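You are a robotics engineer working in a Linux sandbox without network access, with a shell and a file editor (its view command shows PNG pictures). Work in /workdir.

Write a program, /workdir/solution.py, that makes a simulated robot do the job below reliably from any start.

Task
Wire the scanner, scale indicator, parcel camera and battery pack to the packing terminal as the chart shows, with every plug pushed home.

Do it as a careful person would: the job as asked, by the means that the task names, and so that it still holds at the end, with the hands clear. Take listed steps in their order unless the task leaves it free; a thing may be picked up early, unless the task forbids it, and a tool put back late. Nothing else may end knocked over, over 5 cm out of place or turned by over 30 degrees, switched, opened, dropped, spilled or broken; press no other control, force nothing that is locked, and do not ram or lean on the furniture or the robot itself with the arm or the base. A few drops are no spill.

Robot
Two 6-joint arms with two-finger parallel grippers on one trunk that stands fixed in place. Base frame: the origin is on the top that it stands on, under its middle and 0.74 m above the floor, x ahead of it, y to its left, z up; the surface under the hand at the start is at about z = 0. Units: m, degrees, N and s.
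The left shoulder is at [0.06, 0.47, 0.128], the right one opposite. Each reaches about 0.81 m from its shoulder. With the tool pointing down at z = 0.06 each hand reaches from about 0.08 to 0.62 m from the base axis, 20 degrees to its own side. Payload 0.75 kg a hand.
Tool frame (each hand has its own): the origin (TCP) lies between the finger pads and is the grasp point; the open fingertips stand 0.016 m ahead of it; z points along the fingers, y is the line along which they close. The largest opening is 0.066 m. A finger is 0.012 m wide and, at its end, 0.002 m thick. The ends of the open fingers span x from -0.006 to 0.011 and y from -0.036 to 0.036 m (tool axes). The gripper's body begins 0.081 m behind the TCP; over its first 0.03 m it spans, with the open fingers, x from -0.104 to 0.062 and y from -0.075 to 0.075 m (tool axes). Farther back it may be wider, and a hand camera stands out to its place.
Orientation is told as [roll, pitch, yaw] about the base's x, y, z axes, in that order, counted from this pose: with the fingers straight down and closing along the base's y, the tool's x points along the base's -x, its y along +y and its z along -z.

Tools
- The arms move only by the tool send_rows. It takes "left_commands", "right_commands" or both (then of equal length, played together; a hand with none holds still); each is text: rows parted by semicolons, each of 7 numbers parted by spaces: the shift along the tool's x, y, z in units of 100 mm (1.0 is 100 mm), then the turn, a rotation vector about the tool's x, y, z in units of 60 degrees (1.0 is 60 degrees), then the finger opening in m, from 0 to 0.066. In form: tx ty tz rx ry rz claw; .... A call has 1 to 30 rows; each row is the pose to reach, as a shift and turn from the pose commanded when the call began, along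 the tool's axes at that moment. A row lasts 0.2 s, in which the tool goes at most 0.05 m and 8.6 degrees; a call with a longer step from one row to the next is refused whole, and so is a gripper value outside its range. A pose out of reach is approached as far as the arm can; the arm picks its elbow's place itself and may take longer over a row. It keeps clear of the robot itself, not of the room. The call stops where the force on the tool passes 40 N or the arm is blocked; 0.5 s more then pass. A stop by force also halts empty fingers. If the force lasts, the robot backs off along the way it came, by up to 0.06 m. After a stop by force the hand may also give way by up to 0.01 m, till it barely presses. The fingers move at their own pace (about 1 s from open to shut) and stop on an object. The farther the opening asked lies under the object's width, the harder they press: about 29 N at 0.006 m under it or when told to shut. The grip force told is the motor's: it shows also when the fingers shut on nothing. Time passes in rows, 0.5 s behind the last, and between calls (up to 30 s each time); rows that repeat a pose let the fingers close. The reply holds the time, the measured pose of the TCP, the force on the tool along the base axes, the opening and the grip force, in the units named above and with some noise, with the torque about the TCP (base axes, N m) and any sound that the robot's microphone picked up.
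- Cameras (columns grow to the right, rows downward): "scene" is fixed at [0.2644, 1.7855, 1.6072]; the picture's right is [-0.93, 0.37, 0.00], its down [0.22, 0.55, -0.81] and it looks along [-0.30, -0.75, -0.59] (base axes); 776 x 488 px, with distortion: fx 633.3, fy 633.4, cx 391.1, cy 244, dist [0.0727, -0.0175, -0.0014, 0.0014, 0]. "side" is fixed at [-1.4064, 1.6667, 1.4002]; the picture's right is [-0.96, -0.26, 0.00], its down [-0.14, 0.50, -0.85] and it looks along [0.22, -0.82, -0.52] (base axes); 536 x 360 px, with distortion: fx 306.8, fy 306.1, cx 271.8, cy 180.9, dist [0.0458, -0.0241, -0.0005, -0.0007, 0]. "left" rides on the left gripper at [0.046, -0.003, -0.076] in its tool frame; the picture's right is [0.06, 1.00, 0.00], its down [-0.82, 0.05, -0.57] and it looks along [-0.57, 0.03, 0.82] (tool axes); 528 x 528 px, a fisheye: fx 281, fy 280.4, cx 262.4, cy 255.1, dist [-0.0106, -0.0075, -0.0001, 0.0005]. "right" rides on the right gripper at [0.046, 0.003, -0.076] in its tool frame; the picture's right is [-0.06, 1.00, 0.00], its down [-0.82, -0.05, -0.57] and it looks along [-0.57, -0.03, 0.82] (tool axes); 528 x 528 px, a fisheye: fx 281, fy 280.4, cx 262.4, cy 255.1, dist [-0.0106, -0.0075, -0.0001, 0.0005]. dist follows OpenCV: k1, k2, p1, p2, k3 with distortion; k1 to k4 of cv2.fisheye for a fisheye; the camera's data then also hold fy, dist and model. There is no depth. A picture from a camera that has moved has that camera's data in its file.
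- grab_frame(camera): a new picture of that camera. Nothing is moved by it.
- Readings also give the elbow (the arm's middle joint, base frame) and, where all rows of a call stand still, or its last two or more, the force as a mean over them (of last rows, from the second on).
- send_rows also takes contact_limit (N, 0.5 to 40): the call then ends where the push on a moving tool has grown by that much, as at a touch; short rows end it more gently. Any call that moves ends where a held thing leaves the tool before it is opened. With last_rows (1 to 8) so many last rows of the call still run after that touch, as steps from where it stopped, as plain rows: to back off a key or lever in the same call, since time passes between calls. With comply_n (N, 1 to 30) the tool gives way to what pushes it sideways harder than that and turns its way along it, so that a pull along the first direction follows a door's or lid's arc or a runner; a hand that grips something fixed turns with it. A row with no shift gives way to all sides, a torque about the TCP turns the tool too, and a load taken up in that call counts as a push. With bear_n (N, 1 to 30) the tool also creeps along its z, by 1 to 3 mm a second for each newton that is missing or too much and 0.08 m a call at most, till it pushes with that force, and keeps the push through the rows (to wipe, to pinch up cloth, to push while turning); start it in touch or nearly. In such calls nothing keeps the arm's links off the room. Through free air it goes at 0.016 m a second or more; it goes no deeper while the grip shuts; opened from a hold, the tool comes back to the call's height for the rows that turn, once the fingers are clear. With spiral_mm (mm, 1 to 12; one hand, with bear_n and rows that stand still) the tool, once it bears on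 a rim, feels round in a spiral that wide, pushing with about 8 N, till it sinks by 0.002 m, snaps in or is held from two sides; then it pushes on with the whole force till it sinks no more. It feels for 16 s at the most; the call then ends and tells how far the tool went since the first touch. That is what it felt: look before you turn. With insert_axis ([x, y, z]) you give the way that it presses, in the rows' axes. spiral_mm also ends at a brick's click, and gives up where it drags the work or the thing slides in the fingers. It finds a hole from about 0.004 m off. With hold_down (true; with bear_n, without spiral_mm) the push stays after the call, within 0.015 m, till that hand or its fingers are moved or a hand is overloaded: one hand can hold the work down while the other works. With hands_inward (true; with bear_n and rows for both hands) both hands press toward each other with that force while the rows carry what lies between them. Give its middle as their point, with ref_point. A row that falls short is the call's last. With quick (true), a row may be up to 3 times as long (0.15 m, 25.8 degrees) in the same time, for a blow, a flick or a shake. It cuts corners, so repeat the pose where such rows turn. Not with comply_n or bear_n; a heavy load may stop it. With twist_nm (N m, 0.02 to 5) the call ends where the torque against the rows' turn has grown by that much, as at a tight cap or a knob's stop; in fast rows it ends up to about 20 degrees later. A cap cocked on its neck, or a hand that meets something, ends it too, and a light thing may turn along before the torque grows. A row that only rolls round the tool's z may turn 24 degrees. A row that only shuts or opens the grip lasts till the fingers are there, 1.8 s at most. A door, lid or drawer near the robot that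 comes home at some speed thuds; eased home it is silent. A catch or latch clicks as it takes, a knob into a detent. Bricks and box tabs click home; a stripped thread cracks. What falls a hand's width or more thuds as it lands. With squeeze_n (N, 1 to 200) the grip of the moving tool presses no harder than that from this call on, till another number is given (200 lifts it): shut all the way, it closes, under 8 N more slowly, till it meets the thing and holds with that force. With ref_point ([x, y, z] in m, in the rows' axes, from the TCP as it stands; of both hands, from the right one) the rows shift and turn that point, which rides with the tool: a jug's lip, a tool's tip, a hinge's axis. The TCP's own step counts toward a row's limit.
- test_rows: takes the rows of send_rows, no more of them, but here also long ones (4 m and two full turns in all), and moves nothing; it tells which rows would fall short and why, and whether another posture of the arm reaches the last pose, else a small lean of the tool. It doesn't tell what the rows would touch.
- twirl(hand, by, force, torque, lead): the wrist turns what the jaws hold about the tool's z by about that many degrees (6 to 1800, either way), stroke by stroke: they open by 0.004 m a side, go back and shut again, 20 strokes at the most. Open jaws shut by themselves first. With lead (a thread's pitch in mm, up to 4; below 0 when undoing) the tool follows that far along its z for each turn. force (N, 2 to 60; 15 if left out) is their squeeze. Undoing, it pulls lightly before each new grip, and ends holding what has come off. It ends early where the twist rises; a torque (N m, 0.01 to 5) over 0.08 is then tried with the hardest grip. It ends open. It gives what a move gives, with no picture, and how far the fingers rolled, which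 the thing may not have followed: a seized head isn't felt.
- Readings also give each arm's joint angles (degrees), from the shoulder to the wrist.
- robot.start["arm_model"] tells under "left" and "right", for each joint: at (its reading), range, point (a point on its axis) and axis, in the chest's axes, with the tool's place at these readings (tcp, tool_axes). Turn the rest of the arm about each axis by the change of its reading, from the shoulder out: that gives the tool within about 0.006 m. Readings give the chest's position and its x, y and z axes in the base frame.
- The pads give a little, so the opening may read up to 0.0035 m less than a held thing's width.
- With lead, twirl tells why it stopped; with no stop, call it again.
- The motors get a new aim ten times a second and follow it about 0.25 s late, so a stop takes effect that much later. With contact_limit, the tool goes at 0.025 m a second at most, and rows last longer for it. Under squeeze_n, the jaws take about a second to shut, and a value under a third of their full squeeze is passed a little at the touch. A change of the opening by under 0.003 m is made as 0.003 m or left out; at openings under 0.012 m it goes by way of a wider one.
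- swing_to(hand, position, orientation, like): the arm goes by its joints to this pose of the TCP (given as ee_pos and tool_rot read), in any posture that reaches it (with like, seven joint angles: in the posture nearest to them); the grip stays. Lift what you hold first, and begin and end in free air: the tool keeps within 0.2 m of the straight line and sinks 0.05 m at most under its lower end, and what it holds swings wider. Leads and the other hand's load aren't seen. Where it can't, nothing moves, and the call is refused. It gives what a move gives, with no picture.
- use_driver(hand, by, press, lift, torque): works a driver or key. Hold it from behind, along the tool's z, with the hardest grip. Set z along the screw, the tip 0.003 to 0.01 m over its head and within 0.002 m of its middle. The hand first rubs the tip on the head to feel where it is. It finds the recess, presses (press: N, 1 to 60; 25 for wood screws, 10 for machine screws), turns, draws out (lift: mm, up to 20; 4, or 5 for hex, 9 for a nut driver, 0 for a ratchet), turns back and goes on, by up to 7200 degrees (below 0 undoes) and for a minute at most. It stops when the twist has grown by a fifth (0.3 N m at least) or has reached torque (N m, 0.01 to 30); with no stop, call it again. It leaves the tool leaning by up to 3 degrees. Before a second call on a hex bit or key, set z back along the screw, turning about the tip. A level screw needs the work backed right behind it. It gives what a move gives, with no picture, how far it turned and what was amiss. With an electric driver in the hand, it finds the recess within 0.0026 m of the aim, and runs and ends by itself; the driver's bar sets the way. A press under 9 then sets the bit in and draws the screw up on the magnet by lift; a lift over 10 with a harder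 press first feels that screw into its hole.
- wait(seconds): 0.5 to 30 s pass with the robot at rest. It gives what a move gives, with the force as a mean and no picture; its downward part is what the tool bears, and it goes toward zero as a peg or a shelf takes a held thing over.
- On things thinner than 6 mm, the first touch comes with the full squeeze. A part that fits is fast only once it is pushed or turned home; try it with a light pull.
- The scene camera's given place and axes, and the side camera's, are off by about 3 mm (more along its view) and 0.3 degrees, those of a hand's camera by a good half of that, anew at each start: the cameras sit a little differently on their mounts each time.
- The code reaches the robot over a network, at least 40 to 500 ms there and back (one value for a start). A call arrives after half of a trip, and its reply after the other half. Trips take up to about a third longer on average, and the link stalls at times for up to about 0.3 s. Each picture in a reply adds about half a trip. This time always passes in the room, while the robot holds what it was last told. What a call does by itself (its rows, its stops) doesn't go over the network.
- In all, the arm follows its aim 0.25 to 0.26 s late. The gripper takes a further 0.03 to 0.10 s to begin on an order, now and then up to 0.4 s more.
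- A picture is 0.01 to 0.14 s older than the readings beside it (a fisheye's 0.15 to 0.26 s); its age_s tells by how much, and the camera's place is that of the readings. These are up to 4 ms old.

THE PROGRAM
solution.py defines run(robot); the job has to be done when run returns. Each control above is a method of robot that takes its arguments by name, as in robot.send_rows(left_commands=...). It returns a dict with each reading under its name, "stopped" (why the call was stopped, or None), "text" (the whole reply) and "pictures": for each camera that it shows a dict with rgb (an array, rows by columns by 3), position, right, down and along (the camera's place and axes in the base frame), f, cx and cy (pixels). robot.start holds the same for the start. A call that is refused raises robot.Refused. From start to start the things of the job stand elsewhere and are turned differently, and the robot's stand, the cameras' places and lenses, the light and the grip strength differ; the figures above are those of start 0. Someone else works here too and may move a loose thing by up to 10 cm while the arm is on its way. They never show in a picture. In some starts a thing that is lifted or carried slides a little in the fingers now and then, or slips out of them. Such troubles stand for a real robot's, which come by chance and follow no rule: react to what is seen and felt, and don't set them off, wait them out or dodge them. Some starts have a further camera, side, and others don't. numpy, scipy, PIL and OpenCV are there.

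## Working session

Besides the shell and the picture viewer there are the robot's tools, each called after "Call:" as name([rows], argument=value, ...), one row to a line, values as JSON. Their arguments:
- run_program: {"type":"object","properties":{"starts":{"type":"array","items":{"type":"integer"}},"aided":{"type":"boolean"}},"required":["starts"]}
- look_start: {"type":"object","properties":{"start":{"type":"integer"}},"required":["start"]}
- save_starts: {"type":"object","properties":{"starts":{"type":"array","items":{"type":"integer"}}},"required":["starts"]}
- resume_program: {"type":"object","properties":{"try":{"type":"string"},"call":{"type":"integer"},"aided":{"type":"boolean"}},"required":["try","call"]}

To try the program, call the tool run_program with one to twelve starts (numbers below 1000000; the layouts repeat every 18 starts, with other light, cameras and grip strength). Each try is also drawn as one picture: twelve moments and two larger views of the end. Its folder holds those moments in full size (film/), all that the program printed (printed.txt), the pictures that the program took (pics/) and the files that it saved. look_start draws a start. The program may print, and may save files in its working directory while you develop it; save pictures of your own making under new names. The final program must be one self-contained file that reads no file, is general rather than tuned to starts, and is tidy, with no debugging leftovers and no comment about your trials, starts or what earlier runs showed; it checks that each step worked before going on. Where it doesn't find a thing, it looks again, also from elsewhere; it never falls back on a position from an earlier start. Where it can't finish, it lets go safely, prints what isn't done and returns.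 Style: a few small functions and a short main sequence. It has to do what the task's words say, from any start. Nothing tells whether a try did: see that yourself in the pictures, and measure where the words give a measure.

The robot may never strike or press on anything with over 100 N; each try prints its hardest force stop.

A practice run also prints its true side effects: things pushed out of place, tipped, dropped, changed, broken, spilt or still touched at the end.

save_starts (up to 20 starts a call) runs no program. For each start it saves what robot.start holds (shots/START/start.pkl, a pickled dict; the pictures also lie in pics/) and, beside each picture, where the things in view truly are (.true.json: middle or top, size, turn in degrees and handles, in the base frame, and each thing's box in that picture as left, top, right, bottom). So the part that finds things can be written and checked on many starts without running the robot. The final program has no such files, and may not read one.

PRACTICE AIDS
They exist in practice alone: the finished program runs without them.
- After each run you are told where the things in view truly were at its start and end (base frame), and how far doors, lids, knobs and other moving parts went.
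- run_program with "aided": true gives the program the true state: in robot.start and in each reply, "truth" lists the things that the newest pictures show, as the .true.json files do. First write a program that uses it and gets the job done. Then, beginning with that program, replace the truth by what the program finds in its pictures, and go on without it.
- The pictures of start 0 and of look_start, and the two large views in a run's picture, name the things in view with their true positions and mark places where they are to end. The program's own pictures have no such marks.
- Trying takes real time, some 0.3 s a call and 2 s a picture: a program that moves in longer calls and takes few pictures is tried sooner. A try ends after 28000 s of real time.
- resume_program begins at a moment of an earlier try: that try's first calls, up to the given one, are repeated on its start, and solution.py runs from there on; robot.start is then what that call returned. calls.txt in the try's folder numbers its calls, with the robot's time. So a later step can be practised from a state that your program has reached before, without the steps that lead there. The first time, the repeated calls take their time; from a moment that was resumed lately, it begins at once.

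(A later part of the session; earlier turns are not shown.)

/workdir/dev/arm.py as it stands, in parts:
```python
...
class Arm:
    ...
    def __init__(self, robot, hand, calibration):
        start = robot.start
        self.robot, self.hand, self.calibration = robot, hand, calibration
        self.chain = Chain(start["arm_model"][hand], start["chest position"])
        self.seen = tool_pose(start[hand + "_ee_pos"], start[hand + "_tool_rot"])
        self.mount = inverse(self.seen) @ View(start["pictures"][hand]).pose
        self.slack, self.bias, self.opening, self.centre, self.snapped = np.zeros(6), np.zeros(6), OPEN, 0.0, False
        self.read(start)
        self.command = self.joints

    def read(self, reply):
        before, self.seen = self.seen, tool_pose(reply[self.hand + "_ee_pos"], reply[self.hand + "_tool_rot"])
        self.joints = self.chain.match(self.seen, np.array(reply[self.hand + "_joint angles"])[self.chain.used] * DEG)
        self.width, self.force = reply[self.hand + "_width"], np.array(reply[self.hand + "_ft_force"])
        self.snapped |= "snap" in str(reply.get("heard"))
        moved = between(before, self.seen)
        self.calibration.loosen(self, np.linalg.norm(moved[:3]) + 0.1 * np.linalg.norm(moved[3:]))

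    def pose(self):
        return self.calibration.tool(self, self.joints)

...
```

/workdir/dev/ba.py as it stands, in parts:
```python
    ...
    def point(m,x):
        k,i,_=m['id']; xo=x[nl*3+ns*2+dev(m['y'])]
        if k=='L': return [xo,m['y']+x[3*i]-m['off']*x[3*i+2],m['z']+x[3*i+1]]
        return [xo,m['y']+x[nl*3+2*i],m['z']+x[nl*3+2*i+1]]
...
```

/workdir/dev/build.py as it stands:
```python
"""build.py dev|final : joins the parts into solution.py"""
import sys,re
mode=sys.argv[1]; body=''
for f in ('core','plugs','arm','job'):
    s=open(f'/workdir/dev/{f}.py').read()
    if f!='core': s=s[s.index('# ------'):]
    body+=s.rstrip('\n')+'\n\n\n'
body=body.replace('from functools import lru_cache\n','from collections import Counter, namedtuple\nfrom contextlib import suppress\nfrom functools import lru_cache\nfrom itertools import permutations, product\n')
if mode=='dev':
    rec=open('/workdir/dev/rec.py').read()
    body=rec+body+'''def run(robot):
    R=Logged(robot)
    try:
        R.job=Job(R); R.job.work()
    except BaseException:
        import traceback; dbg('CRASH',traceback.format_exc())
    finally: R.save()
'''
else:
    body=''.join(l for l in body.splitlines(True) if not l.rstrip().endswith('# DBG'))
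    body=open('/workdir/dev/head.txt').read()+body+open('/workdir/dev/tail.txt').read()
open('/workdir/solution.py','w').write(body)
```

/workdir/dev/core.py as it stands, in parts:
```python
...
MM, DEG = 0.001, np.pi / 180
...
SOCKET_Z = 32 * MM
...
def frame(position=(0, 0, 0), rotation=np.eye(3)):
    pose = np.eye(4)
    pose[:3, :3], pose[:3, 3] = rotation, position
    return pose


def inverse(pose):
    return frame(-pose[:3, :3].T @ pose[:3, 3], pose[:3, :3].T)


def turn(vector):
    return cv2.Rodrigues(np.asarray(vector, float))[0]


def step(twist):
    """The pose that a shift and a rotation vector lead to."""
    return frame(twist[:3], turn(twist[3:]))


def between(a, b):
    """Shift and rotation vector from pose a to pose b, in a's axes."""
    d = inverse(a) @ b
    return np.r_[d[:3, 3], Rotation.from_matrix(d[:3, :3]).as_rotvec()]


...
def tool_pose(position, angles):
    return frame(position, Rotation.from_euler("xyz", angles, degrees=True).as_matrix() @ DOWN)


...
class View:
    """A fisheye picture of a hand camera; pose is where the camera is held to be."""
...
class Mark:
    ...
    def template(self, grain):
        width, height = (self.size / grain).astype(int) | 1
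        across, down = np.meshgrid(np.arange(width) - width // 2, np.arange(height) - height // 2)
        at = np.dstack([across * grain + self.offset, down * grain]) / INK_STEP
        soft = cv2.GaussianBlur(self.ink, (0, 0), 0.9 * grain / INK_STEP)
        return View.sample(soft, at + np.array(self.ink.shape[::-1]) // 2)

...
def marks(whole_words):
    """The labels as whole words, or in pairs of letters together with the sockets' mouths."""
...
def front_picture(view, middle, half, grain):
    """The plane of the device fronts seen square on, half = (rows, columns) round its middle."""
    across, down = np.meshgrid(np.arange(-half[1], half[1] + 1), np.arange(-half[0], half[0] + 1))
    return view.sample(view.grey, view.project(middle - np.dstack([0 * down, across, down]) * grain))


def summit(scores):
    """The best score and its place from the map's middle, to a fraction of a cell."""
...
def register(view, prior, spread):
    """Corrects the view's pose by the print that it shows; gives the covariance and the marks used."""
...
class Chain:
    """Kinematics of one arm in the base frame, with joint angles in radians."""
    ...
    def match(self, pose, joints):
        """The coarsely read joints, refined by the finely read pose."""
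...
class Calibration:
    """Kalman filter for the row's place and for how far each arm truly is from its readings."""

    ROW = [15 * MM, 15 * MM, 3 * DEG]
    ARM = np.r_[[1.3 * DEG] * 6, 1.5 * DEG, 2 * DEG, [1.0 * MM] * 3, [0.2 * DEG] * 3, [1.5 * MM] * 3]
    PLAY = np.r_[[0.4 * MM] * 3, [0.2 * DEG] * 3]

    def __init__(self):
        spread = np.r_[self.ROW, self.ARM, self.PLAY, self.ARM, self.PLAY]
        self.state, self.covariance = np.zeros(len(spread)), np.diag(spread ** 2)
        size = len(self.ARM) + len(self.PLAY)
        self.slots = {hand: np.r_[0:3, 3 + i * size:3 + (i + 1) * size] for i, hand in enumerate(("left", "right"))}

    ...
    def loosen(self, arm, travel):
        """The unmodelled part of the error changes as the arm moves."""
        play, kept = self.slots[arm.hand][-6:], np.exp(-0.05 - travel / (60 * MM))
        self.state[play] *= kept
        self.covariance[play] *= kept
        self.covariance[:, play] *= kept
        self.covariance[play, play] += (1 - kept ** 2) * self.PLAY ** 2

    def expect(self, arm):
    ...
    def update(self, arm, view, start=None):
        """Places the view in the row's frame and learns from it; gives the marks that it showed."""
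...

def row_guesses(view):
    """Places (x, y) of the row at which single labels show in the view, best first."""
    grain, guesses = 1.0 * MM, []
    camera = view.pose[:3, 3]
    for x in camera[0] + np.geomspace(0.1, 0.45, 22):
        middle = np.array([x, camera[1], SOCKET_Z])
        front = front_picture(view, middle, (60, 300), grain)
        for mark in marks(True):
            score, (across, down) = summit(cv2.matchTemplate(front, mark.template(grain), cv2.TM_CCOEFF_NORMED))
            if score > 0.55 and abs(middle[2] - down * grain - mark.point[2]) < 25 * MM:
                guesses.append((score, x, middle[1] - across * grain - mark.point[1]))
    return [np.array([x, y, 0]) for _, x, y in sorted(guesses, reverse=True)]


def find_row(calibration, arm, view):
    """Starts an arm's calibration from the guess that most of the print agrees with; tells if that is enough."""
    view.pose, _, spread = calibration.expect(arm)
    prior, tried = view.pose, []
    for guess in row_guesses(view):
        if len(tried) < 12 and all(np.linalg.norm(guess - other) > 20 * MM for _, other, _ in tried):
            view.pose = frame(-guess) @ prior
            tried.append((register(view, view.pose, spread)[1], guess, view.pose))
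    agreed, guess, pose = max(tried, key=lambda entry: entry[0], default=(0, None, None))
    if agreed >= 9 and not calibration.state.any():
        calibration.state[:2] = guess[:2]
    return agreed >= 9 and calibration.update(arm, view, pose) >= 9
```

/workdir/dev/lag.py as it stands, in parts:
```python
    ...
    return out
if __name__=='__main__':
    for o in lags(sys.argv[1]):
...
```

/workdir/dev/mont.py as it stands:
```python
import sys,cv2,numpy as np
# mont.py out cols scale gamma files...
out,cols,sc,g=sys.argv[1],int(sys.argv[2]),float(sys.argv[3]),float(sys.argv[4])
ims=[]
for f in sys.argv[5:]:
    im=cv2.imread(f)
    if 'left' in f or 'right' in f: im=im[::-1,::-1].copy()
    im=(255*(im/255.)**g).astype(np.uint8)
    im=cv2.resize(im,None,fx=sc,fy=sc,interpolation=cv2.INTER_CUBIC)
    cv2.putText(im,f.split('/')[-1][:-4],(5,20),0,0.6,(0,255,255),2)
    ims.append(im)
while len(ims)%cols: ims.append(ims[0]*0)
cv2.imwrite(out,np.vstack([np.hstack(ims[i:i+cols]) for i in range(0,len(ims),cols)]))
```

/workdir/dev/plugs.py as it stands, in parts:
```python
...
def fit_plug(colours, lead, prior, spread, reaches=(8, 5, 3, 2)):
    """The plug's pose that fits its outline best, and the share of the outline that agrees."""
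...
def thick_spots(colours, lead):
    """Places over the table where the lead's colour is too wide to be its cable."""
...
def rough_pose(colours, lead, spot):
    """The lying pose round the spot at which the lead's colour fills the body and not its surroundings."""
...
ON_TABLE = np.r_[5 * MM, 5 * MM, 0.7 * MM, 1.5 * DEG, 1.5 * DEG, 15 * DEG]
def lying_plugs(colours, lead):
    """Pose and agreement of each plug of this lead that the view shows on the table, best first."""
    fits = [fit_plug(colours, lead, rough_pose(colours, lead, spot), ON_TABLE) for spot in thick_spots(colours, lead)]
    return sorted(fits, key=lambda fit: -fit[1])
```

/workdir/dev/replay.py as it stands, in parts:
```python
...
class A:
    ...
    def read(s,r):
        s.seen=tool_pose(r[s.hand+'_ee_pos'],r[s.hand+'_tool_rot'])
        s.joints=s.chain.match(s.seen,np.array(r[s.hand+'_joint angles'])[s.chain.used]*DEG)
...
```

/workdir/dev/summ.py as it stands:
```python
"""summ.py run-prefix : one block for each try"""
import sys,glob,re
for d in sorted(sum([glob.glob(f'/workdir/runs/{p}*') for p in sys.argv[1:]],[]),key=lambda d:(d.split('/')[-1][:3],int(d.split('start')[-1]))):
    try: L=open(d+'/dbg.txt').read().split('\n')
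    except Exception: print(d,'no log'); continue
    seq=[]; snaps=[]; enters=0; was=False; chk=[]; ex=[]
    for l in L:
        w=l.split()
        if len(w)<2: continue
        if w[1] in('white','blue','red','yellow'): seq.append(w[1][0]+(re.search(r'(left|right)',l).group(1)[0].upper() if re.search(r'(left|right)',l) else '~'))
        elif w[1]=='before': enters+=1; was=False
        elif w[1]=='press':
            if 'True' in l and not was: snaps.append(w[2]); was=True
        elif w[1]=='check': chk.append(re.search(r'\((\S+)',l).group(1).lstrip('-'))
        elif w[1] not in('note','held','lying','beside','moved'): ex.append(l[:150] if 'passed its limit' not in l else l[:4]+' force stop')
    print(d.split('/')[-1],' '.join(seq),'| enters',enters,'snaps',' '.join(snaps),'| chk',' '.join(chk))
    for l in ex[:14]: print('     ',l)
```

Call:
run_program(starts=[4,6,8,9,10,11])

```text
start 4: the program ran to its end; ended at 341 s after 257 calls; force stops 0; side effects: none; picture: runs/017_start4/film.png
truly, at the start (base frame, m): yellow lead middle [0.209, 0.226, 0.004]; yellow plug middle [0.329, 0.221, 0.006], turned -112.0 degrees; yellow plug middle [0.293, 0.143, 0.006], turned -114.0 degrees; white lead middle [0.317, 0.207, 0.003]; white plug middle [0.439, 0.205, 0.006], turned -111.0 degrees; white plug middle [0.408, 0.125, 0.006], turned -112.0 degrees; blue lead middle [0.24, 0.037, 0.003]; blue plug middle [0.361, 0.049, 0.007], turned -105.0 degrees; blue plug middle [0.338, -0.034, 0.007], turned -105.0 degrees; red lead middle [0.306, -0.08, 0.003]; red plug middle [0.427, -0.064, 0.007], turned -107.0 degrees; red plug middle [0.402, -0.147, 0.007], turned -107.0 degrees; long divider strip middle [0.336, -0.35, 0.033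], turned -90.0 degrees; short divider strip middle [0.38, -0.35, 0.033], turned -90.0 degrees; long divider strip middle [0.292, -0.35, 0.033], turned -90.0 degrees; short divider strip middle [0.424, -0.35, 0.033], turned -90.0 degrees
truly, at the end (base frame, m): yellow lead middle [0.362, 0.215, 0.021]; yellow plug middle [0.457, 0.335, 0.033], turned -90.0 degrees; yellow plug middle [0.457, 0.095, 0.032], turned -90.0 degrees; white lead middle [0.348, 0.191, 0.015]; white plug middle [0.46, 0.235, 0.032], turned -90.0 degrees; white plug middle [0.46, 0.145, 0.032], turned -90.0 degrees; blue lead middle [0.348, -0.045, 0.016]; blue plug middle [0.459, -0.005, 0.032], turned -90.0 degrees; blue plug middle [0.459, -0.095, 0.032], turned -90.0 degrees; red lead middle [0.363, -0.078, 0.021]; red plug middle [0.458, 0.045, 0.032], turned -90.0 degrees; red plug middle [0.458, -0.195, 0.032], turned -90.0 degrees; long divider strip middle [0.292, -0.35, 0.033], turned -90.0 degrees; long divider strip middle [0.336, -0.35, 0.033], turned -90.0 degrees; short divider strip middle [0.38, -0.35, 0.033], turned -90.0 degrees; strip stand middle [0.358, -0.35, 0.011], turned -90.0 degrees

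start 6: the program ran to its end; ended at 401 s after 297 calls; force stops 0; side effects: none; picture: runs/017_start6/film.png
truly, at the start (base frame, m): yellow lead middle [0.173, 0.263, 0.004]; yellow plug middle [0.29, 0.283, 0.006], turned -102.0 degrees; yellow plug middle [0.274, 0.199, 0.006], turned -101.0 degrees; white lead middle [0.288, 0.275, 0.003]; white plug middle [0.408, 0.255, 0.006], turned -120.0 degrees; white plug middle [0.364, 0.18, 0.006], turned -120.0 degrees; blue lead middle [0.317, 0.023, 0.003]; blue plug middle [0.394, 0.117, 0.007], turned -60.0 degrees; blue plug middle [0.436, 0.042, 0.007], turned -60.0 degrees; red lead middle [0.327, -0.125, 0.003]; red plug middle [0.395, -0.027, 0.007], turned -56.0 degrees; red plug middle [0.443, -0.098, 0.007], turned -56.0 degrees; long divider strip middle [0.292, -0.3, 0.033], turned -90.0 degrees; long divider strip middle [0.336, -0.3, 0.033], turned -90.0 degrees; short divider strip middle [0.38, -0.3, 0.033], turned -90.0 degrees; strip stand middle [0.358, -0.3, 0.011], turned -90.0 degrees
truly, at the end (base frame, m): yellow lead middle [0.362, 0.265, 0.02]; yellow plug middle [0.457, 0.385, 0.032], turned -90.0 degrees; yellow plug middle [0.457, 0.145, 0.032], turned -90.0 degrees; white lead middle [0.348, 0.24, 0.015]; white plug middle [0.46, 0.285, 0.032], turned -90.0 degrees; white plug middle [0.46, 0.195, 0.032], turned -90.0 degrees; blue lead middle [0.348, -0.005, 0.015]; blue plug middle [0.459, 0.045, 0.032], turned -90.0 degrees; blue plug middle [0.459, -0.045, 0.032], turned -90.0 degrees; red lead middle [0.362, -0.024, 0.021]; red plug middle [0.458, 0.095, 0.032], turned -90.0 degrees; red plug middle [0.458, -0.145, 0.032], turned -90.0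 degrees; long divider strip middle [0.292, -0.3, 0.033], turned -90.0 degrees; long divider strip middle [0.336, -0.3, 0.033], turned -90.0 degrees; short divider strip middle [0.38, -0.3, 0.033], turned -90.0 degrees; strip stand middle [0.358, -0.3, 0.011], turned -90.0 degrees

start 8: the program ran to its end; ended at 331 s after 254 calls; force stops 1, the hardest at 40 N; side effects: none; picture: runs/017_start8/film.png
truly, at the start (base frame, m): yellow lead middle [0.31, 0.241, 0.003]; yellow plug middle [0.396, 0.324, 0.006], turned -67.0 degrees; yellow plug middle [0.43, 0.245, 0.006], turned -67.0 degrees; white lead middle [0.24, 0.113, 0.003]; white plug middle [0.353, 0.156, 0.006], turned -90.0 degrees; white plug middle [0.353, 0.07, 0.006], turned -90.0 degrees; blue lead middle [0.302, 0.006, 0.003]; blue plug middle [0.421, 0.025, 0.007], turned -102.0 degrees; blue plug middle [0.404, -0.06, 0.007], turned -102.0 degrees; red lead middle [0.323, -0.193, 0.003]; red plug middle [0.411, -0.112, 0.007], turned -69.0 degrees; red plug middle [0.442, -0.192, 0.007], turned -69.0 degrees; long divider strip middle [0.336, -0.35, 0.033], turned -90.0 degrees; short divider strip middle [0.38, -0.35, 0.033], turned -90.0 degrees; long divider strip middle [0.292, -0.35, 0.033], turned -90.0 degrees; short divider strip middle [0.424, -0.35, 0.033], turned -90.0 degrees
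truly, at the end (base frame, m): yellow lead middle [0.362, 0.216, 0.021]; yellow plug middle [0.457, 0.335, 0.032], turned -89.0 degrees; yellow plug middle [0.457, 0.095, 0.032], turned -91.0 degrees; white lead middle [0.348, 0.185, 0.015]; white plug middle [0.46, 0.235, 0.032], turned -90.0 degrees; white plug middle [0.46, 0.145, 0.032], turned -90.0 degrees; blue lead middle [0.348, -0.045, 0.016]; blue plug middle [0.459, -0.005, 0.032], turned -90.0 degrees; blue plug middle [0.459, -0.095, 0.032], turned -90.0 degrees; red lead middle [0.362, -0.075, 0.021]; red plug middle [0.458, 0.045, 0.032], turned -90.0 degrees; red plug middle [0.458, -0.195, 0.032], turned -91.0 degrees; long divider strip middle [0.292, -0.35, 0.033], turned -90.0 degrees; long divider strip middle [0.336, -0.35, 0.033], turned -90.0 degrees; short divider strip middle [0.38, -0.35, 0.033], turned -90.0 degrees; strip stand middle [0.358, -0.35, 0.011], turned -90.0 degrees

start 9: the program ran to its end; ended at 474 s after 273 calls; force stops 1, the hardest at 40 N; side effects: none; picture: runs/017_start9/film.png
truly, at the start (base frame, m): yellow lead middle [0.321, 0.419, 0.003]; yellow plug middle [0.437, 0.391, 0.006], turned -125.0 degrees; yellow plug middle [0.387, 0.32, 0.006], turned -125.0 degrees; white lead middle [0.242, 0.223, 0.004]; white plug middle [0.356, 0.267, 0.006], turned -90.0 degrees; white plug middle [0.356, 0.181, 0.006], turned -90.0 degrees; blue lead middle [0.282, 0.182, 0.003]; blue plug middle [0.393, 0.23, 0.007], turned -87.0 degrees; blue plug middle [0.397, 0.144, 0.007], turned -87.0 degrees; red lead middle [0.248, 0.019, 0.003]; red plug middle [0.365, -0.004, 0.007], turned -123.0 degrees; red plug middle [0.319, -0.077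, 0.007], turned -123.0 degrees; ink carton middle [0.358, -0.45, 0.025], turned -90.0 degrees; green ink bottle middle [0.431, -0.59, 0.04], turned -110.0 degrees; blue ink bottle middle [0.357, -0.59, 0.04], turned -110.0 degrees; green ink bottle middle [0.283, -0.59, 0.04], turned -90.0 degrees
truly, at the end (base frame, m): yellow lead middle [0.364, 0.316, 0.014]; yellow plug middle [0.457, 0.435, 0.032], turned -90.0 degrees; yellow plug middle [0.457, 0.196, 0.032], turned -94.0 degrees; white lead middle [0.384, 0.229, 0.02]; white plug middle [0.46, 0.335, 0.032], turned -89.0 degrees; white plug middle [0.46, 0.245, 0.032], turned -90.0 degrees; blue lead middle [0.379, 0.083, 0.02]; blue plug middle [0.459, 0.095, 0.032], turned -89.0 degrees; blue plug middle [0.459, 0.005, 0.032], turned -91.0 degrees; red lead middle [0.363, 0.026, 0.018]; red plug middle [0.458, 0.145, 0.032], turned -90.0 degrees; red plug middle [0.458, -0.095, 0.032], turned -90.0 degrees; ink carton middle [0.358, -0.45, 0.025], turned -90.0 degrees; long divider strip middle [0.292, -0.25, 0.033], turned -90.0 degrees; long divider strip middle [0.336, -0.25, 0.033], turned -90.0 degrees; short divider strip middle [0.38, -0.25, 0.033], turned -90.0 degrees

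start 10: the program ran to its end; ended at 362 s after 274 calls; force stops 0; side effects: none; picture: runs/017_start10/film.png
truly, at the start (base frame, m): yellow lead middle [0.299, 0.456, 0.003]; yellow plug middle [0.418, 0.456, 0.006], turned -111.0 degrees; yellow plug middle [0.387, 0.375, 0.006], turned -111.0 degrees; white lead middle [0.271, 0.287, 0.003]; white plug middle [0.39, 0.314, 0.006], turned -98.0 degrees; white plug middle [0.377, 0.228, 0.006], turned -98.0 degrees; blue lead middle [0.26, 0.148, 0.003]; blue plug middle [0.381, 0.153, 0.007], turned -108.0 degrees; blue plug middle [0.354, 0.071, 0.007], turned -108.0 degrees; red lead middle [0.32, 0.085, 0.004]; red plug middle [0.438, 0.072, 0.007], turned -117.0 degrees; red plug middle [0.399, -0.005, 0.007], turned -117.0 degrees; ink carton middle [0.358, -0.45, 0.025], turned -90.0 degrees; green ink bottle middle [0.431, -0.59, 0.04], turned -110.0 degrees; blue ink bottle middle [0.357, -0.59, 0.04], turned -110.0 degrees; green ink bottle middle [0.283, -0.59, 0.04], turned -90.0 degrees
truly, at the end (base frame, m): yellow lead middle [0.362, 0.315, 0.02]; yellow plug middle [0.457, 0.435, 0.032], turned -90.0 degrees; yellow plug middle [0.457, 0.195, 0.032], turned -90.0 degrees; white lead middle [0.348, 0.291, 0.015]; white plug middle [0.46, 0.335, 0.032], turned -90.0 degrees; white plug middle [0.46, 0.245, 0.032], turned -90.0 degrees; blue lead middle [0.348, 0.054, 0.016]; blue plug middle [0.459, 0.095, 0.032], turned -90.0 degrees; blue plug middle [0.459, 0.005, 0.032], turned -90.0 degrees; red lead middle [0.363, 0.026, 0.019]; red plug middle [0.458, 0.145, 0.032], turned -90.0 degrees; red plug middle [0.458, -0.095, 0.032], turned -90.0 degrees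; ink carton middle [0.358, -0.45, 0.025], turned -90.0 degrees; long divider strip middle [0.292, -0.25, 0.033], turned -90.0 degrees; long divider strip middle [0.336, -0.25, 0.033], turned -90.0 degrees; short divider strip middle [0.38, -0.25, 0.033], turned -90.0 degrees

start 11: the program ran to its end; ended at 328 s after 258 calls; force stops 1, the hardest at 40 N; side effects: none; picture: runs/017_start11/film.png
truly, at the start (base frame, m): yellow lead middle [0.279, 0.333, 0.003]; yellow plug middle [0.392, 0.37, 0.006], turned -93.0 degrees; yellow plug middle [0.387, 0.284, 0.006], turned -93.0 degrees; white lead middle [0.254, 0.167, 0.003]; white plug middle [0.375, 0.167, 0.006], turned -111.0 degrees; white plug middle [0.345, 0.086, 0.006], turned -111.0 degrees; blue lead middle [0.256, 0.003, 0.003]; blue plug middle [0.376, 0.023, 0.007], turned -101.0 degrees; blue plug middle [0.359, -0.061, 0.007], turned -101.0 degrees; red lead middle [0.309, -0.201, 0.003]; red plug middle [0.391, -0.115, 0.007], turned -65.0 degrees; red plug middle [0.428, -0.193, 0.007], turned -65.0 degrees; long divider strip middle [0.336, -0.35, 0.033], turned -90.0 degrees; short divider strip middle [0.38, -0.35, 0.033], turned -90.0 degrees; long divider strip middle [0.292, -0.35, 0.033], turned -90.0 degrees; short divider strip middle [0.424, -0.35, 0.033], turned -90.0 degrees
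truly, at the end (base frame, m): yellow lead middle [0.362, 0.215, 0.021]; yellow plug middle [0.457, 0.335, 0.032], turned -90.0 degrees; yellow plug middle [0.457, 0.095, 0.032], turned -90.0 degrees; white lead middle [0.348, 0.191, 0.015]; white plug middle [0.46, 0.235, 0.032], turned -90.0 degrees; white plug middle [0.46, 0.145, 0.032], turned -90.0 degrees; blue lead middle [0.348, -0.045, 0.016]; blue plug middle [0.459, -0.005, 0.032], turned -90.0 degrees; blue plug middle [0.459, -0.095, 0.032], turned -90.0 degrees; red lead middle [0.362, -0.075, 0.02]; red plug middle [0.458, 0.045, 0.032], turned -90.0 degrees; red plug middle [0.458, -0.195, 0.032], turned -91.0 degrees; long divider strip middle [0.292, -0.35, 0.033], turned -90.0 degrees; long divider strip middle [0.336, -0.35, 0.033], turned -90.0 degrees; short divider strip middle [0.38, -0.35, 0.033], turned -90.0 degrees; strip stand middle [0.358, -0.35, 0.011], turned -90.0 degrees
```

```bash
cd /workdir; python dev/summ.py 017
```

```text
017_start4 wL wL bL rR rL rR bR bR yL yL yL | enters 8 snaps 15 18 18 15 15 15 21 24 | chk 14.9 14.2 15.2 15.0 15.2 15.3 15.2 14.2
      214  draws back 
      257 END 8 {} 
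017_start6 wL wL rR yL yL b~ r~ rL rL yL bR bL | enters 8 snaps 18 24 24 21 18 15 18 21 | chk 14.8 14.7 14.6 15.2 14.9 15.3 15.3 14.8
      134  aside (-90.0 -65.0 7.0 | 0 0 0) 0.0 0.0 left 22 
      148  aside (-90.0 -35.0 6.5 | 0 0 0) 0.0 1.3675809862627588 right 38 
      297 END 8 {} 
017_start8 bL wL rR rR bR yL yL wL wL | enters 8 snaps 21 15 21 21 24 18 18 24 | chk 14.8 14.2 15.4 15.0 15.1 15.5 14.8 14.8
      120  force stop
      254 END 8 {} 
017_start9 bL bL bL wL wL yL yL wL wL rR rL rL | enters 8 snaps 18 15 18 21 15 21 21 18 | chk 14.9 14.6 15.5 15.1 16.1 15.3 15.3 14.9
      5 row not found left 0.29 0.16 
      8 row not found left 0.31 0.06 
      11 row not found left 0.33 0.26 
      14 row not found left 0.35 0.16 
      171  draws back 
      186  force stop
      273 END 8 {} 
017_start10 wL wL yL yL rR bL r~ r~ bL rL | enters 8 snaps 15 24 18 18 18 15 21 18 | chk 15.1 14.8 15.0 15.0 14.9 15.4 15.2 14.5
      183  aside (-105.0 -65.0 6.5 | 0 0 0) 0.0 0.0 left 22 
      187  aside (-105.0 -65.0 6.5 | 0 0 0) 0.0 0.2 left 30 
      274 END 8 {} 
017_start11 bL wL wL rR rR bR yL yL | enters 8 snaps 18 21 21 15 15 18 21 24 | chk 14.6 14.7 15.2 15.0 14.9 15.1 15.4 15.0
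      230  force stop
      258 END 8 {} 
```

```bash
cd /workdir; P=runs/017_start9/pics; ls $P | grep png | head -12 | tr '\n' ' '; python dev/mont.py view/a.png 3 0.8 0.7 $(ls $P/*.png | grep -v 000_ | sed -n '1p;2p;5p') $(ls $P/*.png | tail -4 | head -3); grep -v -E " note | press " runs/017_start9/dbg.txt | awk '$1>120 && $1<200' | cut -c1-120
```

```text
000_left.png 000_right.png 000_scene.png 000_side.png 006_left.png 009_left.png 013_left.png 017_left.png 021_left.png 026_right.png 031_right.png 034_right.png 122   held (0.8 -0.5 -0.2 | -0 -38 -0) 0.97 plug (-32.8 263.5 32.7 | 0 -0 -0) 0.017 
123   before (-26.4 265.5 31.5 | 0 0 -0) 
133   held (0.8 -0.5 -0.3 | 0 -38 -0) 1.0 plug (-14.7 264.7 32.4 | -0 0 -0) 0.017 
135 yellow (-85.2 150.3 6.0 | 0 0 -35) 0.025 False [(0.0, left, 22), (0.23, left, 15)] 
139   lying (-85.3 149.7 6.4 | 0 1 -27) 1.0 
142   held (-1.0 -0.5 -2.6 | 0 -22 0) 0.97 plug (-85.6 149.5 6.4 | -0 1 -28) 0.017 
142   beside 0.0 0.0 
144   held (-1.6 -0.6 -1.7 | 0 -14 -0) 0.94 plug (-42.4 25.7 31.8 | 0 -9 -0) 0.017 
146   held (-1.7 -0.6 -1.5 | 0 -13 -0) 1.0 plug (-32.9 24.6 31.2 | 0 -0 0) 0.017 
147   before (-26.9 25.7 32.2 | 0 0 0) 
157   held (-1.5 -0.5 -1.8 | -0 -13 -0) 1.0 plug (-14.9 25.1 32.5 | 0 -0 0) 0.017 
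159 white (-127.5 69.5 6.0 | 0 0 -124) 0.165 False [(0.0, left, 22), (0.2, left, 30)] 
161   moved 
161 white (-127.4 69.6 6.0 | 0 0 55) 0.165 False [(0.0, left, 22), (0.2, left, 30)] 
166   lying (-128.4 69.2 7.4 | 1 1 55) 0.8 
171   held (1.5 -0.4 -2.2 | 1 -25 -1) 0.67 plug (-128.8 68.7 7.8 | -0 2 57) 0.0109 
171   beside 0.0 0.1890353 
171  draws back 
174   held (0.9 -0.5 -1.7 | 0 -20 -0) 0.88 plug (-43.2 164.1 30.2 | -0 -4 -0) 0.0109 
176   held (0.7 -0.4 -1.5 | 0 -20 -0) 0.91 plug (-38.1 164.0 32.0 | -0 -0 -0) 0.0109 
177   before (-31.5 165.3 31.1 | -0 -0 0) 
186    !! send_rows None stopped in row 4 (left hand): the force on the tool passed its limit at 40 N (the readings are 
188   held (0.7 -0.5 -1.3 | 0 -20 -0) 0.94 plug (-15.6 164.8 32.7 | -0 0 0) 0.0109 
190 red (-153.6 -247.6 6.5 | 0 0 -32) -0.265 False [(0.1, right, 22), (0.3, right, 30)] 
197   lying (-154.9 -244.5 6.4 | 0 2 -33) 1.0 
```

View /workdir/view/a.png

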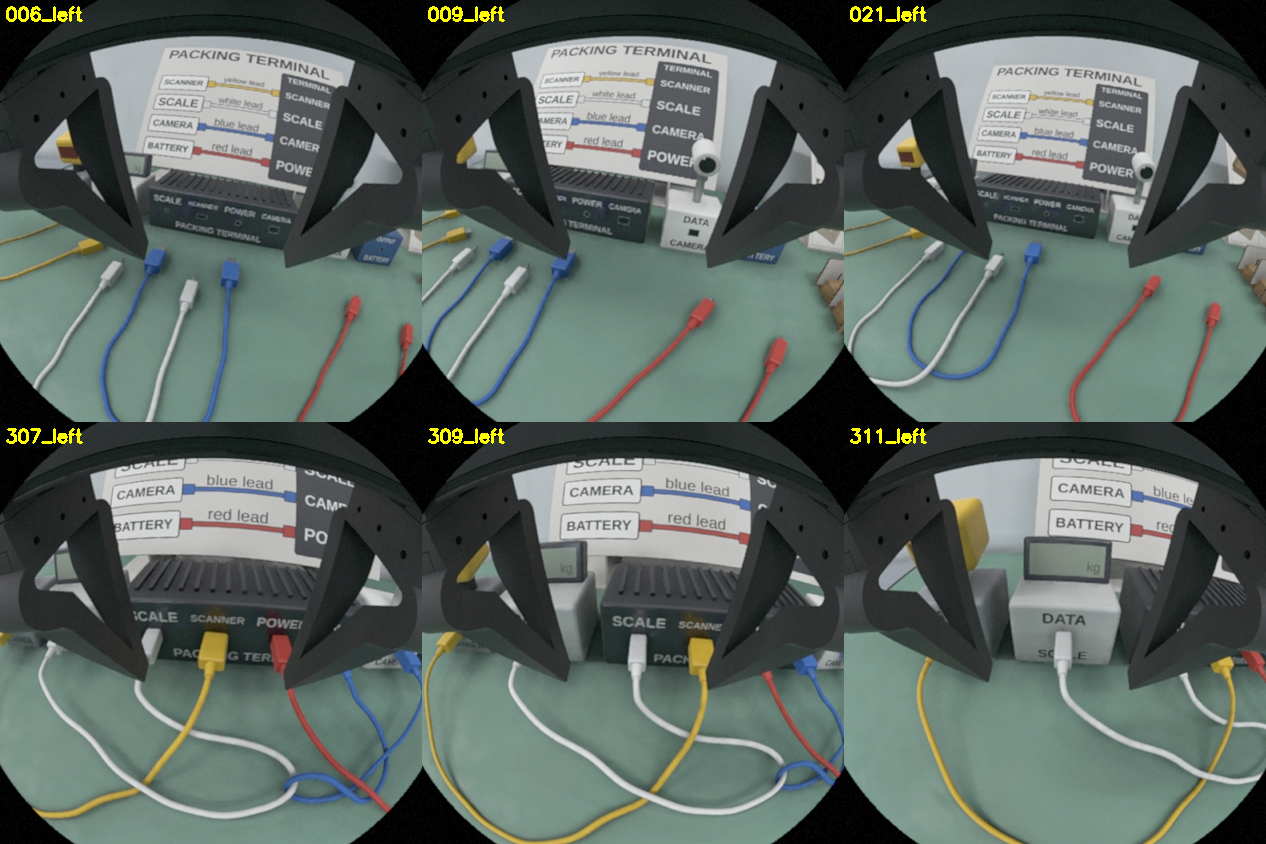

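```bash
cd /workdir; cat > dev/trow.py <<'E'
import sys; sys.path.insert(0,'/workdir/dev')
from replay import *
L=pickle.load(open(sys.argv[1],'rb')); st=L[0][2]; a=A(st,'left'); n=0
for i,(nm,k,r) in enumerate(L):
    if 'clock' in r: a.read(r)
    if nm=='grab_frame':
        cal=Calibration(); v=View(r['pictures']['left']); v.pose,_,spread=cal.expect(a); prior=v.pose; tried=[]
        for g in row_guesses(v):
            if len(tried)<12 and all(np.linalg.norm(g-o)>20*MM for _,o in tried):
                v.pose=frame(-g)@prior; tried.append((register(v,v.pose,spread)[1],g))
        print(i,[(m,(g[:2]*1e3).round().tolist()) for m,g in tried])
        n+=1
        if n==5: break
E
python dev/trow.py runs/017_start9/log.pkl;  python dev/trow.py runs/017_start10/log.pkl | head -1
```

```text
5 [(0, [504.0, 162.0]), (0, [465.0, 478.0]), (0, [484.0, 496.0]), (4, [484.0, 157.0]), (0, [448.0, 461.0]), (0, [431.0, 447.0]), (0, [448.0, 395.0]), (0, [526.0, 210.0]), (0, [549.0, 262.0]), (0, [662.0, 455.0]), (0, [662.0, 125.0]), (0, [662.0, 26.0])]
8 [(0, [468.0, 166.0]), (0, [468.0, -164.0]), (0, [468.0, -264.0]), (0, [504.0, 404.0]), (0, [485.0, 385.0]), (0, [468.0, 369.0]), (0, [436.0, 315.0]), (0, [436.0, 411.0]), (0, [451.0, 353.0]), (0, [422.0, 301.0]), (0, [422.0, 393.0]), (0, [436.0, 604.0])]
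11 [(0, [491.0, 493.0]), (0, [491.0, 163.0]), (0, [491.0, 63.0]), (0, [491.0, 570.0]), (0, [474.0, 554.0]), (0, [508.0, 586.0]), (0, [432.0, 192.0]), (0, [432.0, -138.0]), (0, [432.0, -238.0]), (0, [419.0, 208.0]), (0, [419.0, -122.0]), (0, [419.0, -222.0])]
14 [(0, [543.0, 501.0]), (0, [524.0, 483.0]), (0, [506.0, 467.0]), (0, [490.0, 451.0]), (0, [506.0, 369.0]), (0, [490.0, 354.0]), (0, [543.0, 402.0])]
17 [(15, [482.0, 156.0]), (0, [440.0, 430.0]), (13, [505.0, 155.0]), (0, [460.0, 448.0]), (0, [557.0, 217.0]), (0, [505.0, 206.0]), (0, [530.0, 211.0]), (0, [586.0, 222.0]), (0, [460.0, 53.0]), (0, [617.0, 172.0]), (0, [617.0, -171.0]), (0, [617.0, -271.0])]
5 [(22, [466.0, 161.0]), (22, [449.0, 172.0]), (0, [505.0, 262.0]), (0, [551.0, 62.0]), (0, [527.0, 218.0]), (22, [485.0, 154.0]), (0, [417.0, 77.0]), (0, [403.0, 214.0]), (0, [378.0, 117.0]), (0, [505.0, 207.0]), (22, [432.0, 157.0]), (0, [378.0, 217.0])]Traceback (most recent call last):
  File "/workdir/dev/trow.py", line 7, in <module>
    cal=Calibration(); v=View(r['pictures']['left']); v.pose,_,spread=cal.expect(a); prior=v.pose; tried=[]
                              ~~~~~~~~~~~~~^^^^^^^^
KeyError: 'left'
```

```bash
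cd /workdir; cat > dev/replay.py <<'E'
import sys; sys.path.insert(0,'/workdir/dev')
from core import *
import pickle,time
np.set_printoptions(precision=1,suppress=True,linewidth=220,sign=' ')
class A:
    def __init__(s,st,h):
        s.hand=h; s.chain=Chain(st['arm_model'][h],st['chest position'])
        s.mount=inverse(tool_pose(st[h+'_ee_pos'],st[h+'_tool_rot']))@View(st['pictures'][h]).pose
        s.read(st)
    def read(s,r):
        s.seen=tool_pose(r[s.hand+'_ee_pos'],r[s.hand+'_tool_rot'])
        s.joints=s.chain.match(s.seen,np.array(r[s.hand+'_joint angles'])[s.chain.used]*DEG)
def replay(f,upto=10**9):
    L=pickle.load(open(f,'rb'))[:upto+1]; st=L[0][2]; arms={h:A(st,h) for h in('left','right')}; cal=Calibration(); out=[]; known=set()
    for i,(n,k,r) in enumerate(L):
        if 'clock' in r:
            for a in arms.values():
                old=a.seen; a.read(r); d=between(old,a.seen); cal.loosen(a,np.linalg.norm(d[:3])+.1*np.linalg.norm(d[3:]))
        if n=='grab_frame':
            a=arms[k['camera']]; v=View(r['pictures'][a.hand]); pr=cal.expect(a)[0]
            if a.hand not in known:
                m=-1
                if find_row(cal,a,v): known.add(a.hand); m=99
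            else: m=cal.update(a,v)
            out.append((i,a.hand,v,m,between(pr,v.pose)))
    return out,cal,arms
if __name__=='__main__':
    for f in sys.argv[1:]:
        out,cal,arms=replay(f+'/log.pkl'); print(f,cal.state[:3]/[MM,MM,DEG],'marks',' '.join(str(o[3]) for o in out))
        for h in cal.slots:
            v=cal.state[cal.slots[h]]; print('   ',v[3:11]/DEG,v[11:14]/MM,v[14:17]/DEG,v[17:20]/MM)
E
python dev/replay.py runs/017_start9 runs/017_start10 runs/017_start11 & python dev/replay.py runs/017_start4 runs/017_start6 runs/017_start8; wait
```

```text
runs/017_start4 [466.4  68.1  -0.4] marks 99 99 6 14 20 21 16 2 1 3 9 10 9 10 8 6 10 8 11 10 13 9 4 4 11 6 4 2 4 4 6 8 13 6 10 9 10 15 6 9 8 7 6 6 3 16 17 13 4 5 6 2 6 6 7 3 2 2 4 3 8 14 8 5 2 3
    [ 0.6 -0.1  0.4 -0.2  0.4  2.1  0.1 -0.1] [-0.3  2.  -0.1] [-0.2  0.  -0. ] [-0.1  0.3  1.3]
    [-0.5  0.1 -0.2  0.8  2.8 -5.1 -0.3 -0.8] [ 1.7 -0.1 -1.3] [-0.3  0.1 -0.2] [ 0.1 -0.4  1.1]
runs/017_start6 [ 482.1  126.7    0.7] marks 99 99 7 13 28 17 11 5 5 2 11 13 12 14 11 7 13 12 12 5 4 2 4 4 7 8 5 5 2 2 3 1 22 10 10 7 9 22 8 6 5 12 9 8 10 5 11 9 9 1 2 1 5 4 9 11 10 6 11 9 9 8 8 4 6 7 5 5 3 11 12 8 6 2 3
    [-0.2 -0.3  0.1 -1.2 -1.8 -0.6 -0.2 -0.5] [ 0.3  0.6 -1.6] [-0.   0.2  0.1] [-0.1  0.5  0.4]
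    [-0.5  0.2 -1.   3.4 -3.8  1.5  0.6 -1.8] [ 0.1  0.6 -3.7] [ 0. -0.  0.] [-0.1 -0.5  0.9]
runs/017_start8 [466.4  68.1  -0. ] marks 99 99 9 17 24 18 15 10 7 7 5 6 12 11 11 11 8 9 12 4 3 2 2 1 4 6 5 4 7 7 13 5 2 2 5 3 3 4 3 2 4 2 2 2 3 1 6 5 8 2 12 0 0 1 4 4 2 5 3 6 12 8 7 2 3
    [-0.2 -0.5  0.7  1.1  0.7  0.4 -0.3 -0. ] [ 0.4  0.9  0.9] [-0.2 -0.2 -0.2] [ 0.2 -1.1  0.3]
    [ 0.7  0.1  0.5 -2.7  1.1  1.3 -0.1  0.1] [ 0.9  1.4  0.3] [-0.  -0.1 -0.1] [-0.   1.   1.4]
runs/017_start9 [475.5 163.6  -0.7] marks -1 -1 -1 -1 99 99 9 17 19 18 10 7 6 8 12 12 15 7 11 12 10 14 13 9 10 11 7 5 13 13 14 4 4 1 4 4 3 5 5 3 7 7 9 6 5 3 4 6 6 4 0 0 0 0 2 2 7 1 1 2 8 6 5 4 4 10 11 10 6 2 3
    [ 0.1 -0.3  0.4  1.9 -2.4  6.6  0.  -0.1] [ 0.9 -0.1 -2.3] [-0.2  0.  -0.2] [ 0.  -1.   0.6]
    [-0.   0.4  0.2 -2.1  0.5  0.8  0.1  0.7] [ 0.5  1.   0. ] [-0.  -0.1 -0.1] [ 0.1  0.9  1. ]
runs/017_start10 [ 468.4  174.2    0.4] marks 99 99 6 12 23 17 10 6 2 2 2 9 11 10 9 10 6 11 11 11 4 6 3 3 2 1 5 3 1 7 6 9 5 3 2 4 4 6 5 8 2 14 11 10 18 11 18 7 5 3 5 11 7 6 5 4 9 9 10 5 5 4 6 5 4 9 12 11 6 2 3
    [ 0.1 -0.2  0.1 -1.2  1.8  0.8 -0.2  0.1] [ 0.5  0.3  1.8] [ 0.1  0.1  0. ] [-0.   0.2 -1.8]
    [ 0.   0.1 -0.5  1.6  0.3 -1.8  0.3 -0.8] [-0.5  0.   0.1] [ 0.   0.1  0. ] [-0.  -0.3 -0.1]
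runs/017_start11 [ 469.    71.3    0.6] marks 99 99 6 12 19 18 13 7 10 9 8 4 8 13 11 9 4 10 12 12 12 8 3 13 11 13 3 3 2 4 4 6 7 7 4 9 10 15 7 7 4 6 6 3 3 3 0 3 3 1 0 2 0 4 7 6 4 3 8 13 10 5 2 3
    [-1.2 -0.3 -0.3  2.4  2.5 -5.5  0.1 -1. ] [ 0.5  0.3  0.2] [-0.  -0.3 -0.1] [ 0.3 -0.9 -0.9]
    [ 1.7  0.5 -0.6 -3.6 -0.   1.2  0.1 -0.4] [ 1.4 -0.9 -0.3] [ 0.1 -0.1 -0.1] [-0.4  0.8 -0.2]
```

```bash
cd /workdir/dev; python - <<'E'
s=open('core.py').read()
s=s.replace("ARM = np.r_[[1.3 * DEG] * 6, 1.5 * DEG, 2 * DEG, [1.0 * MM] * 3, [0.2 * DEG] * 3, [1.5 * MM] * 3]",
"ARM = np.r_[np.array([1, 0.7, 0.9, 2.5, 2.5, 3.5, 1, 1.5]) * DEG, [1.3 * MM] * 3, [0.2 * DEG] * 3, [1.5 * MM] * 3]")
i=s.index('def row_guesses')
s=s[:i]+'''def row_guesses(view):
    """Distinct places of the row at which single labels show in the view, best first."""
    grain, scored, guesses = 1.0 * MM, [], []
    camera = view.pose[:3, 3]
    for x in camera[0] + np.geomspace(0.1, 0.45, 22):
        middle = np.array([x, camera[1], SOCKET_Z])
        front = front_picture(view, middle, (60, 300), grain)
        for mark in marks(True):
            score, (across, down) = summit(cv2.matchTemplate(front, mark.template(grain), cv2.TM_CCOEFF_NORMED))
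            if score > 0.55 and abs(middle[2] - down * grain - mark.point[2]) < 35 * MM:
                scored.append((score, x, middle[1] - across * grain - mark.point[1]))
    for _, x, y in sorted(scored, reverse=True):
        if all(np.hypot(x - other[0], y - other[1]) > 20 * MM for other in guesses):
            guesses.append(np.array([x, y, 0]))
    return guesses[:8]


def find_row(calibration, arm, view):
    """Starts an arm's calibration from a guess that enough of the print agrees with; tells if there is one."""
    expected, _, spread = calibration.expect(arm)
    for roll in np.array([0, 5, -5, 10, -10]) * DEG:
        view.pose = rolled = expected @ inverse(arm.mount) @ step([0, 0, 0, 0, 0, roll]) @ arm.mount
        for guess in row_guesses(view):
            view.pose = frame(-guess) @ rolled
            if register(view, view.pose, spread)[1] >= 10:
                if not calibration.state.any():
                    calibration.state[:2] = guess[:2]
                return calibration.update(arm, view, view.pose) >= 10
    return False
'''
s=s.replace("    return cv2.Rodrigues(np.asarray(vector, float))[0]","    return cv2.Rodrigues(np.asarray(vector, float))[0]")
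open('core.py','w').write(s)
s=open('plugs.py').read()
s=s.replace('''    fits = [fit_plug(colours, lead, rough_pose(colours, lead, spot), ON_TABLE) for spot in thick_spots(colours, lead)]
''','''    fits = []
    for spot in thick_spots(colours, lead):
        rough = rough_pose(colours, lead, spot)
        both_ways = [fit_plug(colours, lead, rough @ frame(rotation=turn([0, 0, angle])), ON_TABLE) for angle in (0, np.pi)]
        fits.append(max(both_ways, key=lambda fit: fit[1]))
''')
open('plugs.py','w').write(s)
E
cd ..; python dev/replay.py runs/017_start9 runs/017_start10 runs/017_start11 | cut -c1-200 & time python dev/replay.py runs/017_start4 runs/016_start7 runs/016_start5 | cut -c1-200; wait; python dev/build.py dev
```

```text
runs/017_start4 [466.5  68.2  -0.3] marks 99 99 6 14 20 21 16 2 1 3 9 10 9 10 8 6 10 8 11 10 13 9 4 4 11 6 4 2 4 4 6 8 13 6 10 9 10 15 6 9 8 7 6 6 3 16 17 13 4 5 6 2 6 6 7 3 2 2 4 3 8 14 8 5 2 3
    [ 0.5 -0.1  0.3 -0.2  0.4  2.1  0.1 -0.1] [-0.3  2.3 -0.3] [-0.2 -0.  -0. ] [-0.1  0.3  1. ]
    [-0.6  0.1 -0.1  0.8  2.9 -5.3 -0.3 -0.5] [ 2.   0.1 -1.5] [-0.3  0.  -0.1] [ 0.1 -0.4  0.7]
runs/016_start7 [474.3  66.2  -0.4] marks 99 99 6 14 21 17 15 6 12 11 6 5 6 14 10 9 11 9 12 10 14 3 5 3 7 10 7 2 2 2 3 2 1 0 11 8 6 9 10 6 7 3 4 7 7 12 5 3 1 1 2 2 4 1 0 0 4 5 5 5 4 8 14 10 6 2 3
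    [-0.2 -0.2 -0.2  1.7 -1.3 -0.1  0.2 -0.6] [-0.3  0.6  1.3] [ 0.2 -0.2 -0.1] [ 0.1 -0.8 -1.3]
    [ 0.4  0.4 -0.4 -2.5  0.9 -2.   0.1 -0.5] [ 1.2  1.1  1.1] [ 0.2 -0.  -0. ] [ 0.   0.9  0.1]
runs/016_start5 [477.6 165.5  -0.8] marks 99 99 8 15 23 21 13 8 4 3 0 11 11 9 9 8 6 4 6 12 9 6 6 9 10 12 12 2 4 4 2 3 3 3 0 1 5 7 8 1 0 1 8 7 7 0 6 2 2 5 6 3 3 1 0 1 2 2 5 3 9 12 10 6 2 3
    [ 2.3  0.3 -0.9 -3.7 -1.7  1.3 -0.4  0.2] [-0.1  1.3  0.7] [-0.2  0.1  0.1] [-0.9  0.2 -1.5]
    [-1.3  0.1 -0.2  1.6  1.5  0.   0.4 -0.5] [ 0.   0.8 -0.8] [ 0.1 -0.  -0. ] [ 0.8  0.1  0.2]
runs/017_start9 [475.7 163.8  -0.6] marks 99 19 18 27 20 99 9 17 20 18 10 7 6 8 12 12 15 7 11 12 10 14 13 9 10 11 7 5 13 13 14 4 4 1 4 4 3 5 5 3 7 7 9 6 5 3 4 6 6 4 0 0 0 0 2 2 7 1 1 2 8 6 5 4 4 10 11
    [ 0.1 -0.3  0.4  1.9 -2.3  6.8 -0.   0.1] [ 1.   0.2 -2.5] [-0.2 -0.1 -0.1] [ 0.  -1.   0.3]
    [-0.   0.3  0.1 -2.2  0.5  0.8 -0.1  0.3] [ 0.8  1.3  0.2] [-0.  -0.1 -0.1] [ 0.1  1.   0.9]
runs/017_start10 [ 468.5  174.1    0.4] marks 99 99 6 12 23 17 10 6 2 2 2 9 11 10 9 10 6 11 11 11 4 6 3 3 2 1 5 3 1 7 6 9 5 3 2 4 4 6 5 8 2 14 11 10 18 11 18 7 5 3 5 11 7 6 5 4 9 9 10 5 5 4 6 5 4 9 12
    [ 0.1 -0.2  0.  -1.2  1.8  0.9 -0.2 -0. ] [ 0.6  0.2  1.9] [ 0.1  0.   0. ] [-0.   0.1 -1.5]
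    [ 0.   0.  -0.3  1.7  0.3 -1.8  0.3 -0.5] [-0.6 -0.   0.1] [ 0.   0.1  0. ] [-0.  -0.2 -0.3]
runs/017_start11 [ 469.    71.2    0.5] marks 99 99 6 12 19 18 13 7 10 9 8 4 8 13 11 9 4 10 12 12 12 8 3 13 11 13 3 3 2 4 4 6 7 7 4 9 10 15 7 7 4 6 6 3 3 3 0 4 3 1 0 2 0 4 7 6 4 3 8 13 10 5 2 3
    [-1.2 -0.3 -0.2  2.4  2.5 -5.7  0.1 -0.7] [ 0.4  0.4  0.2] [-0.1 -0.2 -0.1] [ 0.5 -0.8 -1. ]
    [ 1.6  0.4 -0.5 -3.6 -0.   1.2 -0.  -0.2] [ 1.7 -1.1 -0.3] [ 0.1 -0.1 -0.1] [-0.5  0.7 -0.2]
real	0m11.651s
user	0m10.922s
sys	0m0.631s
```

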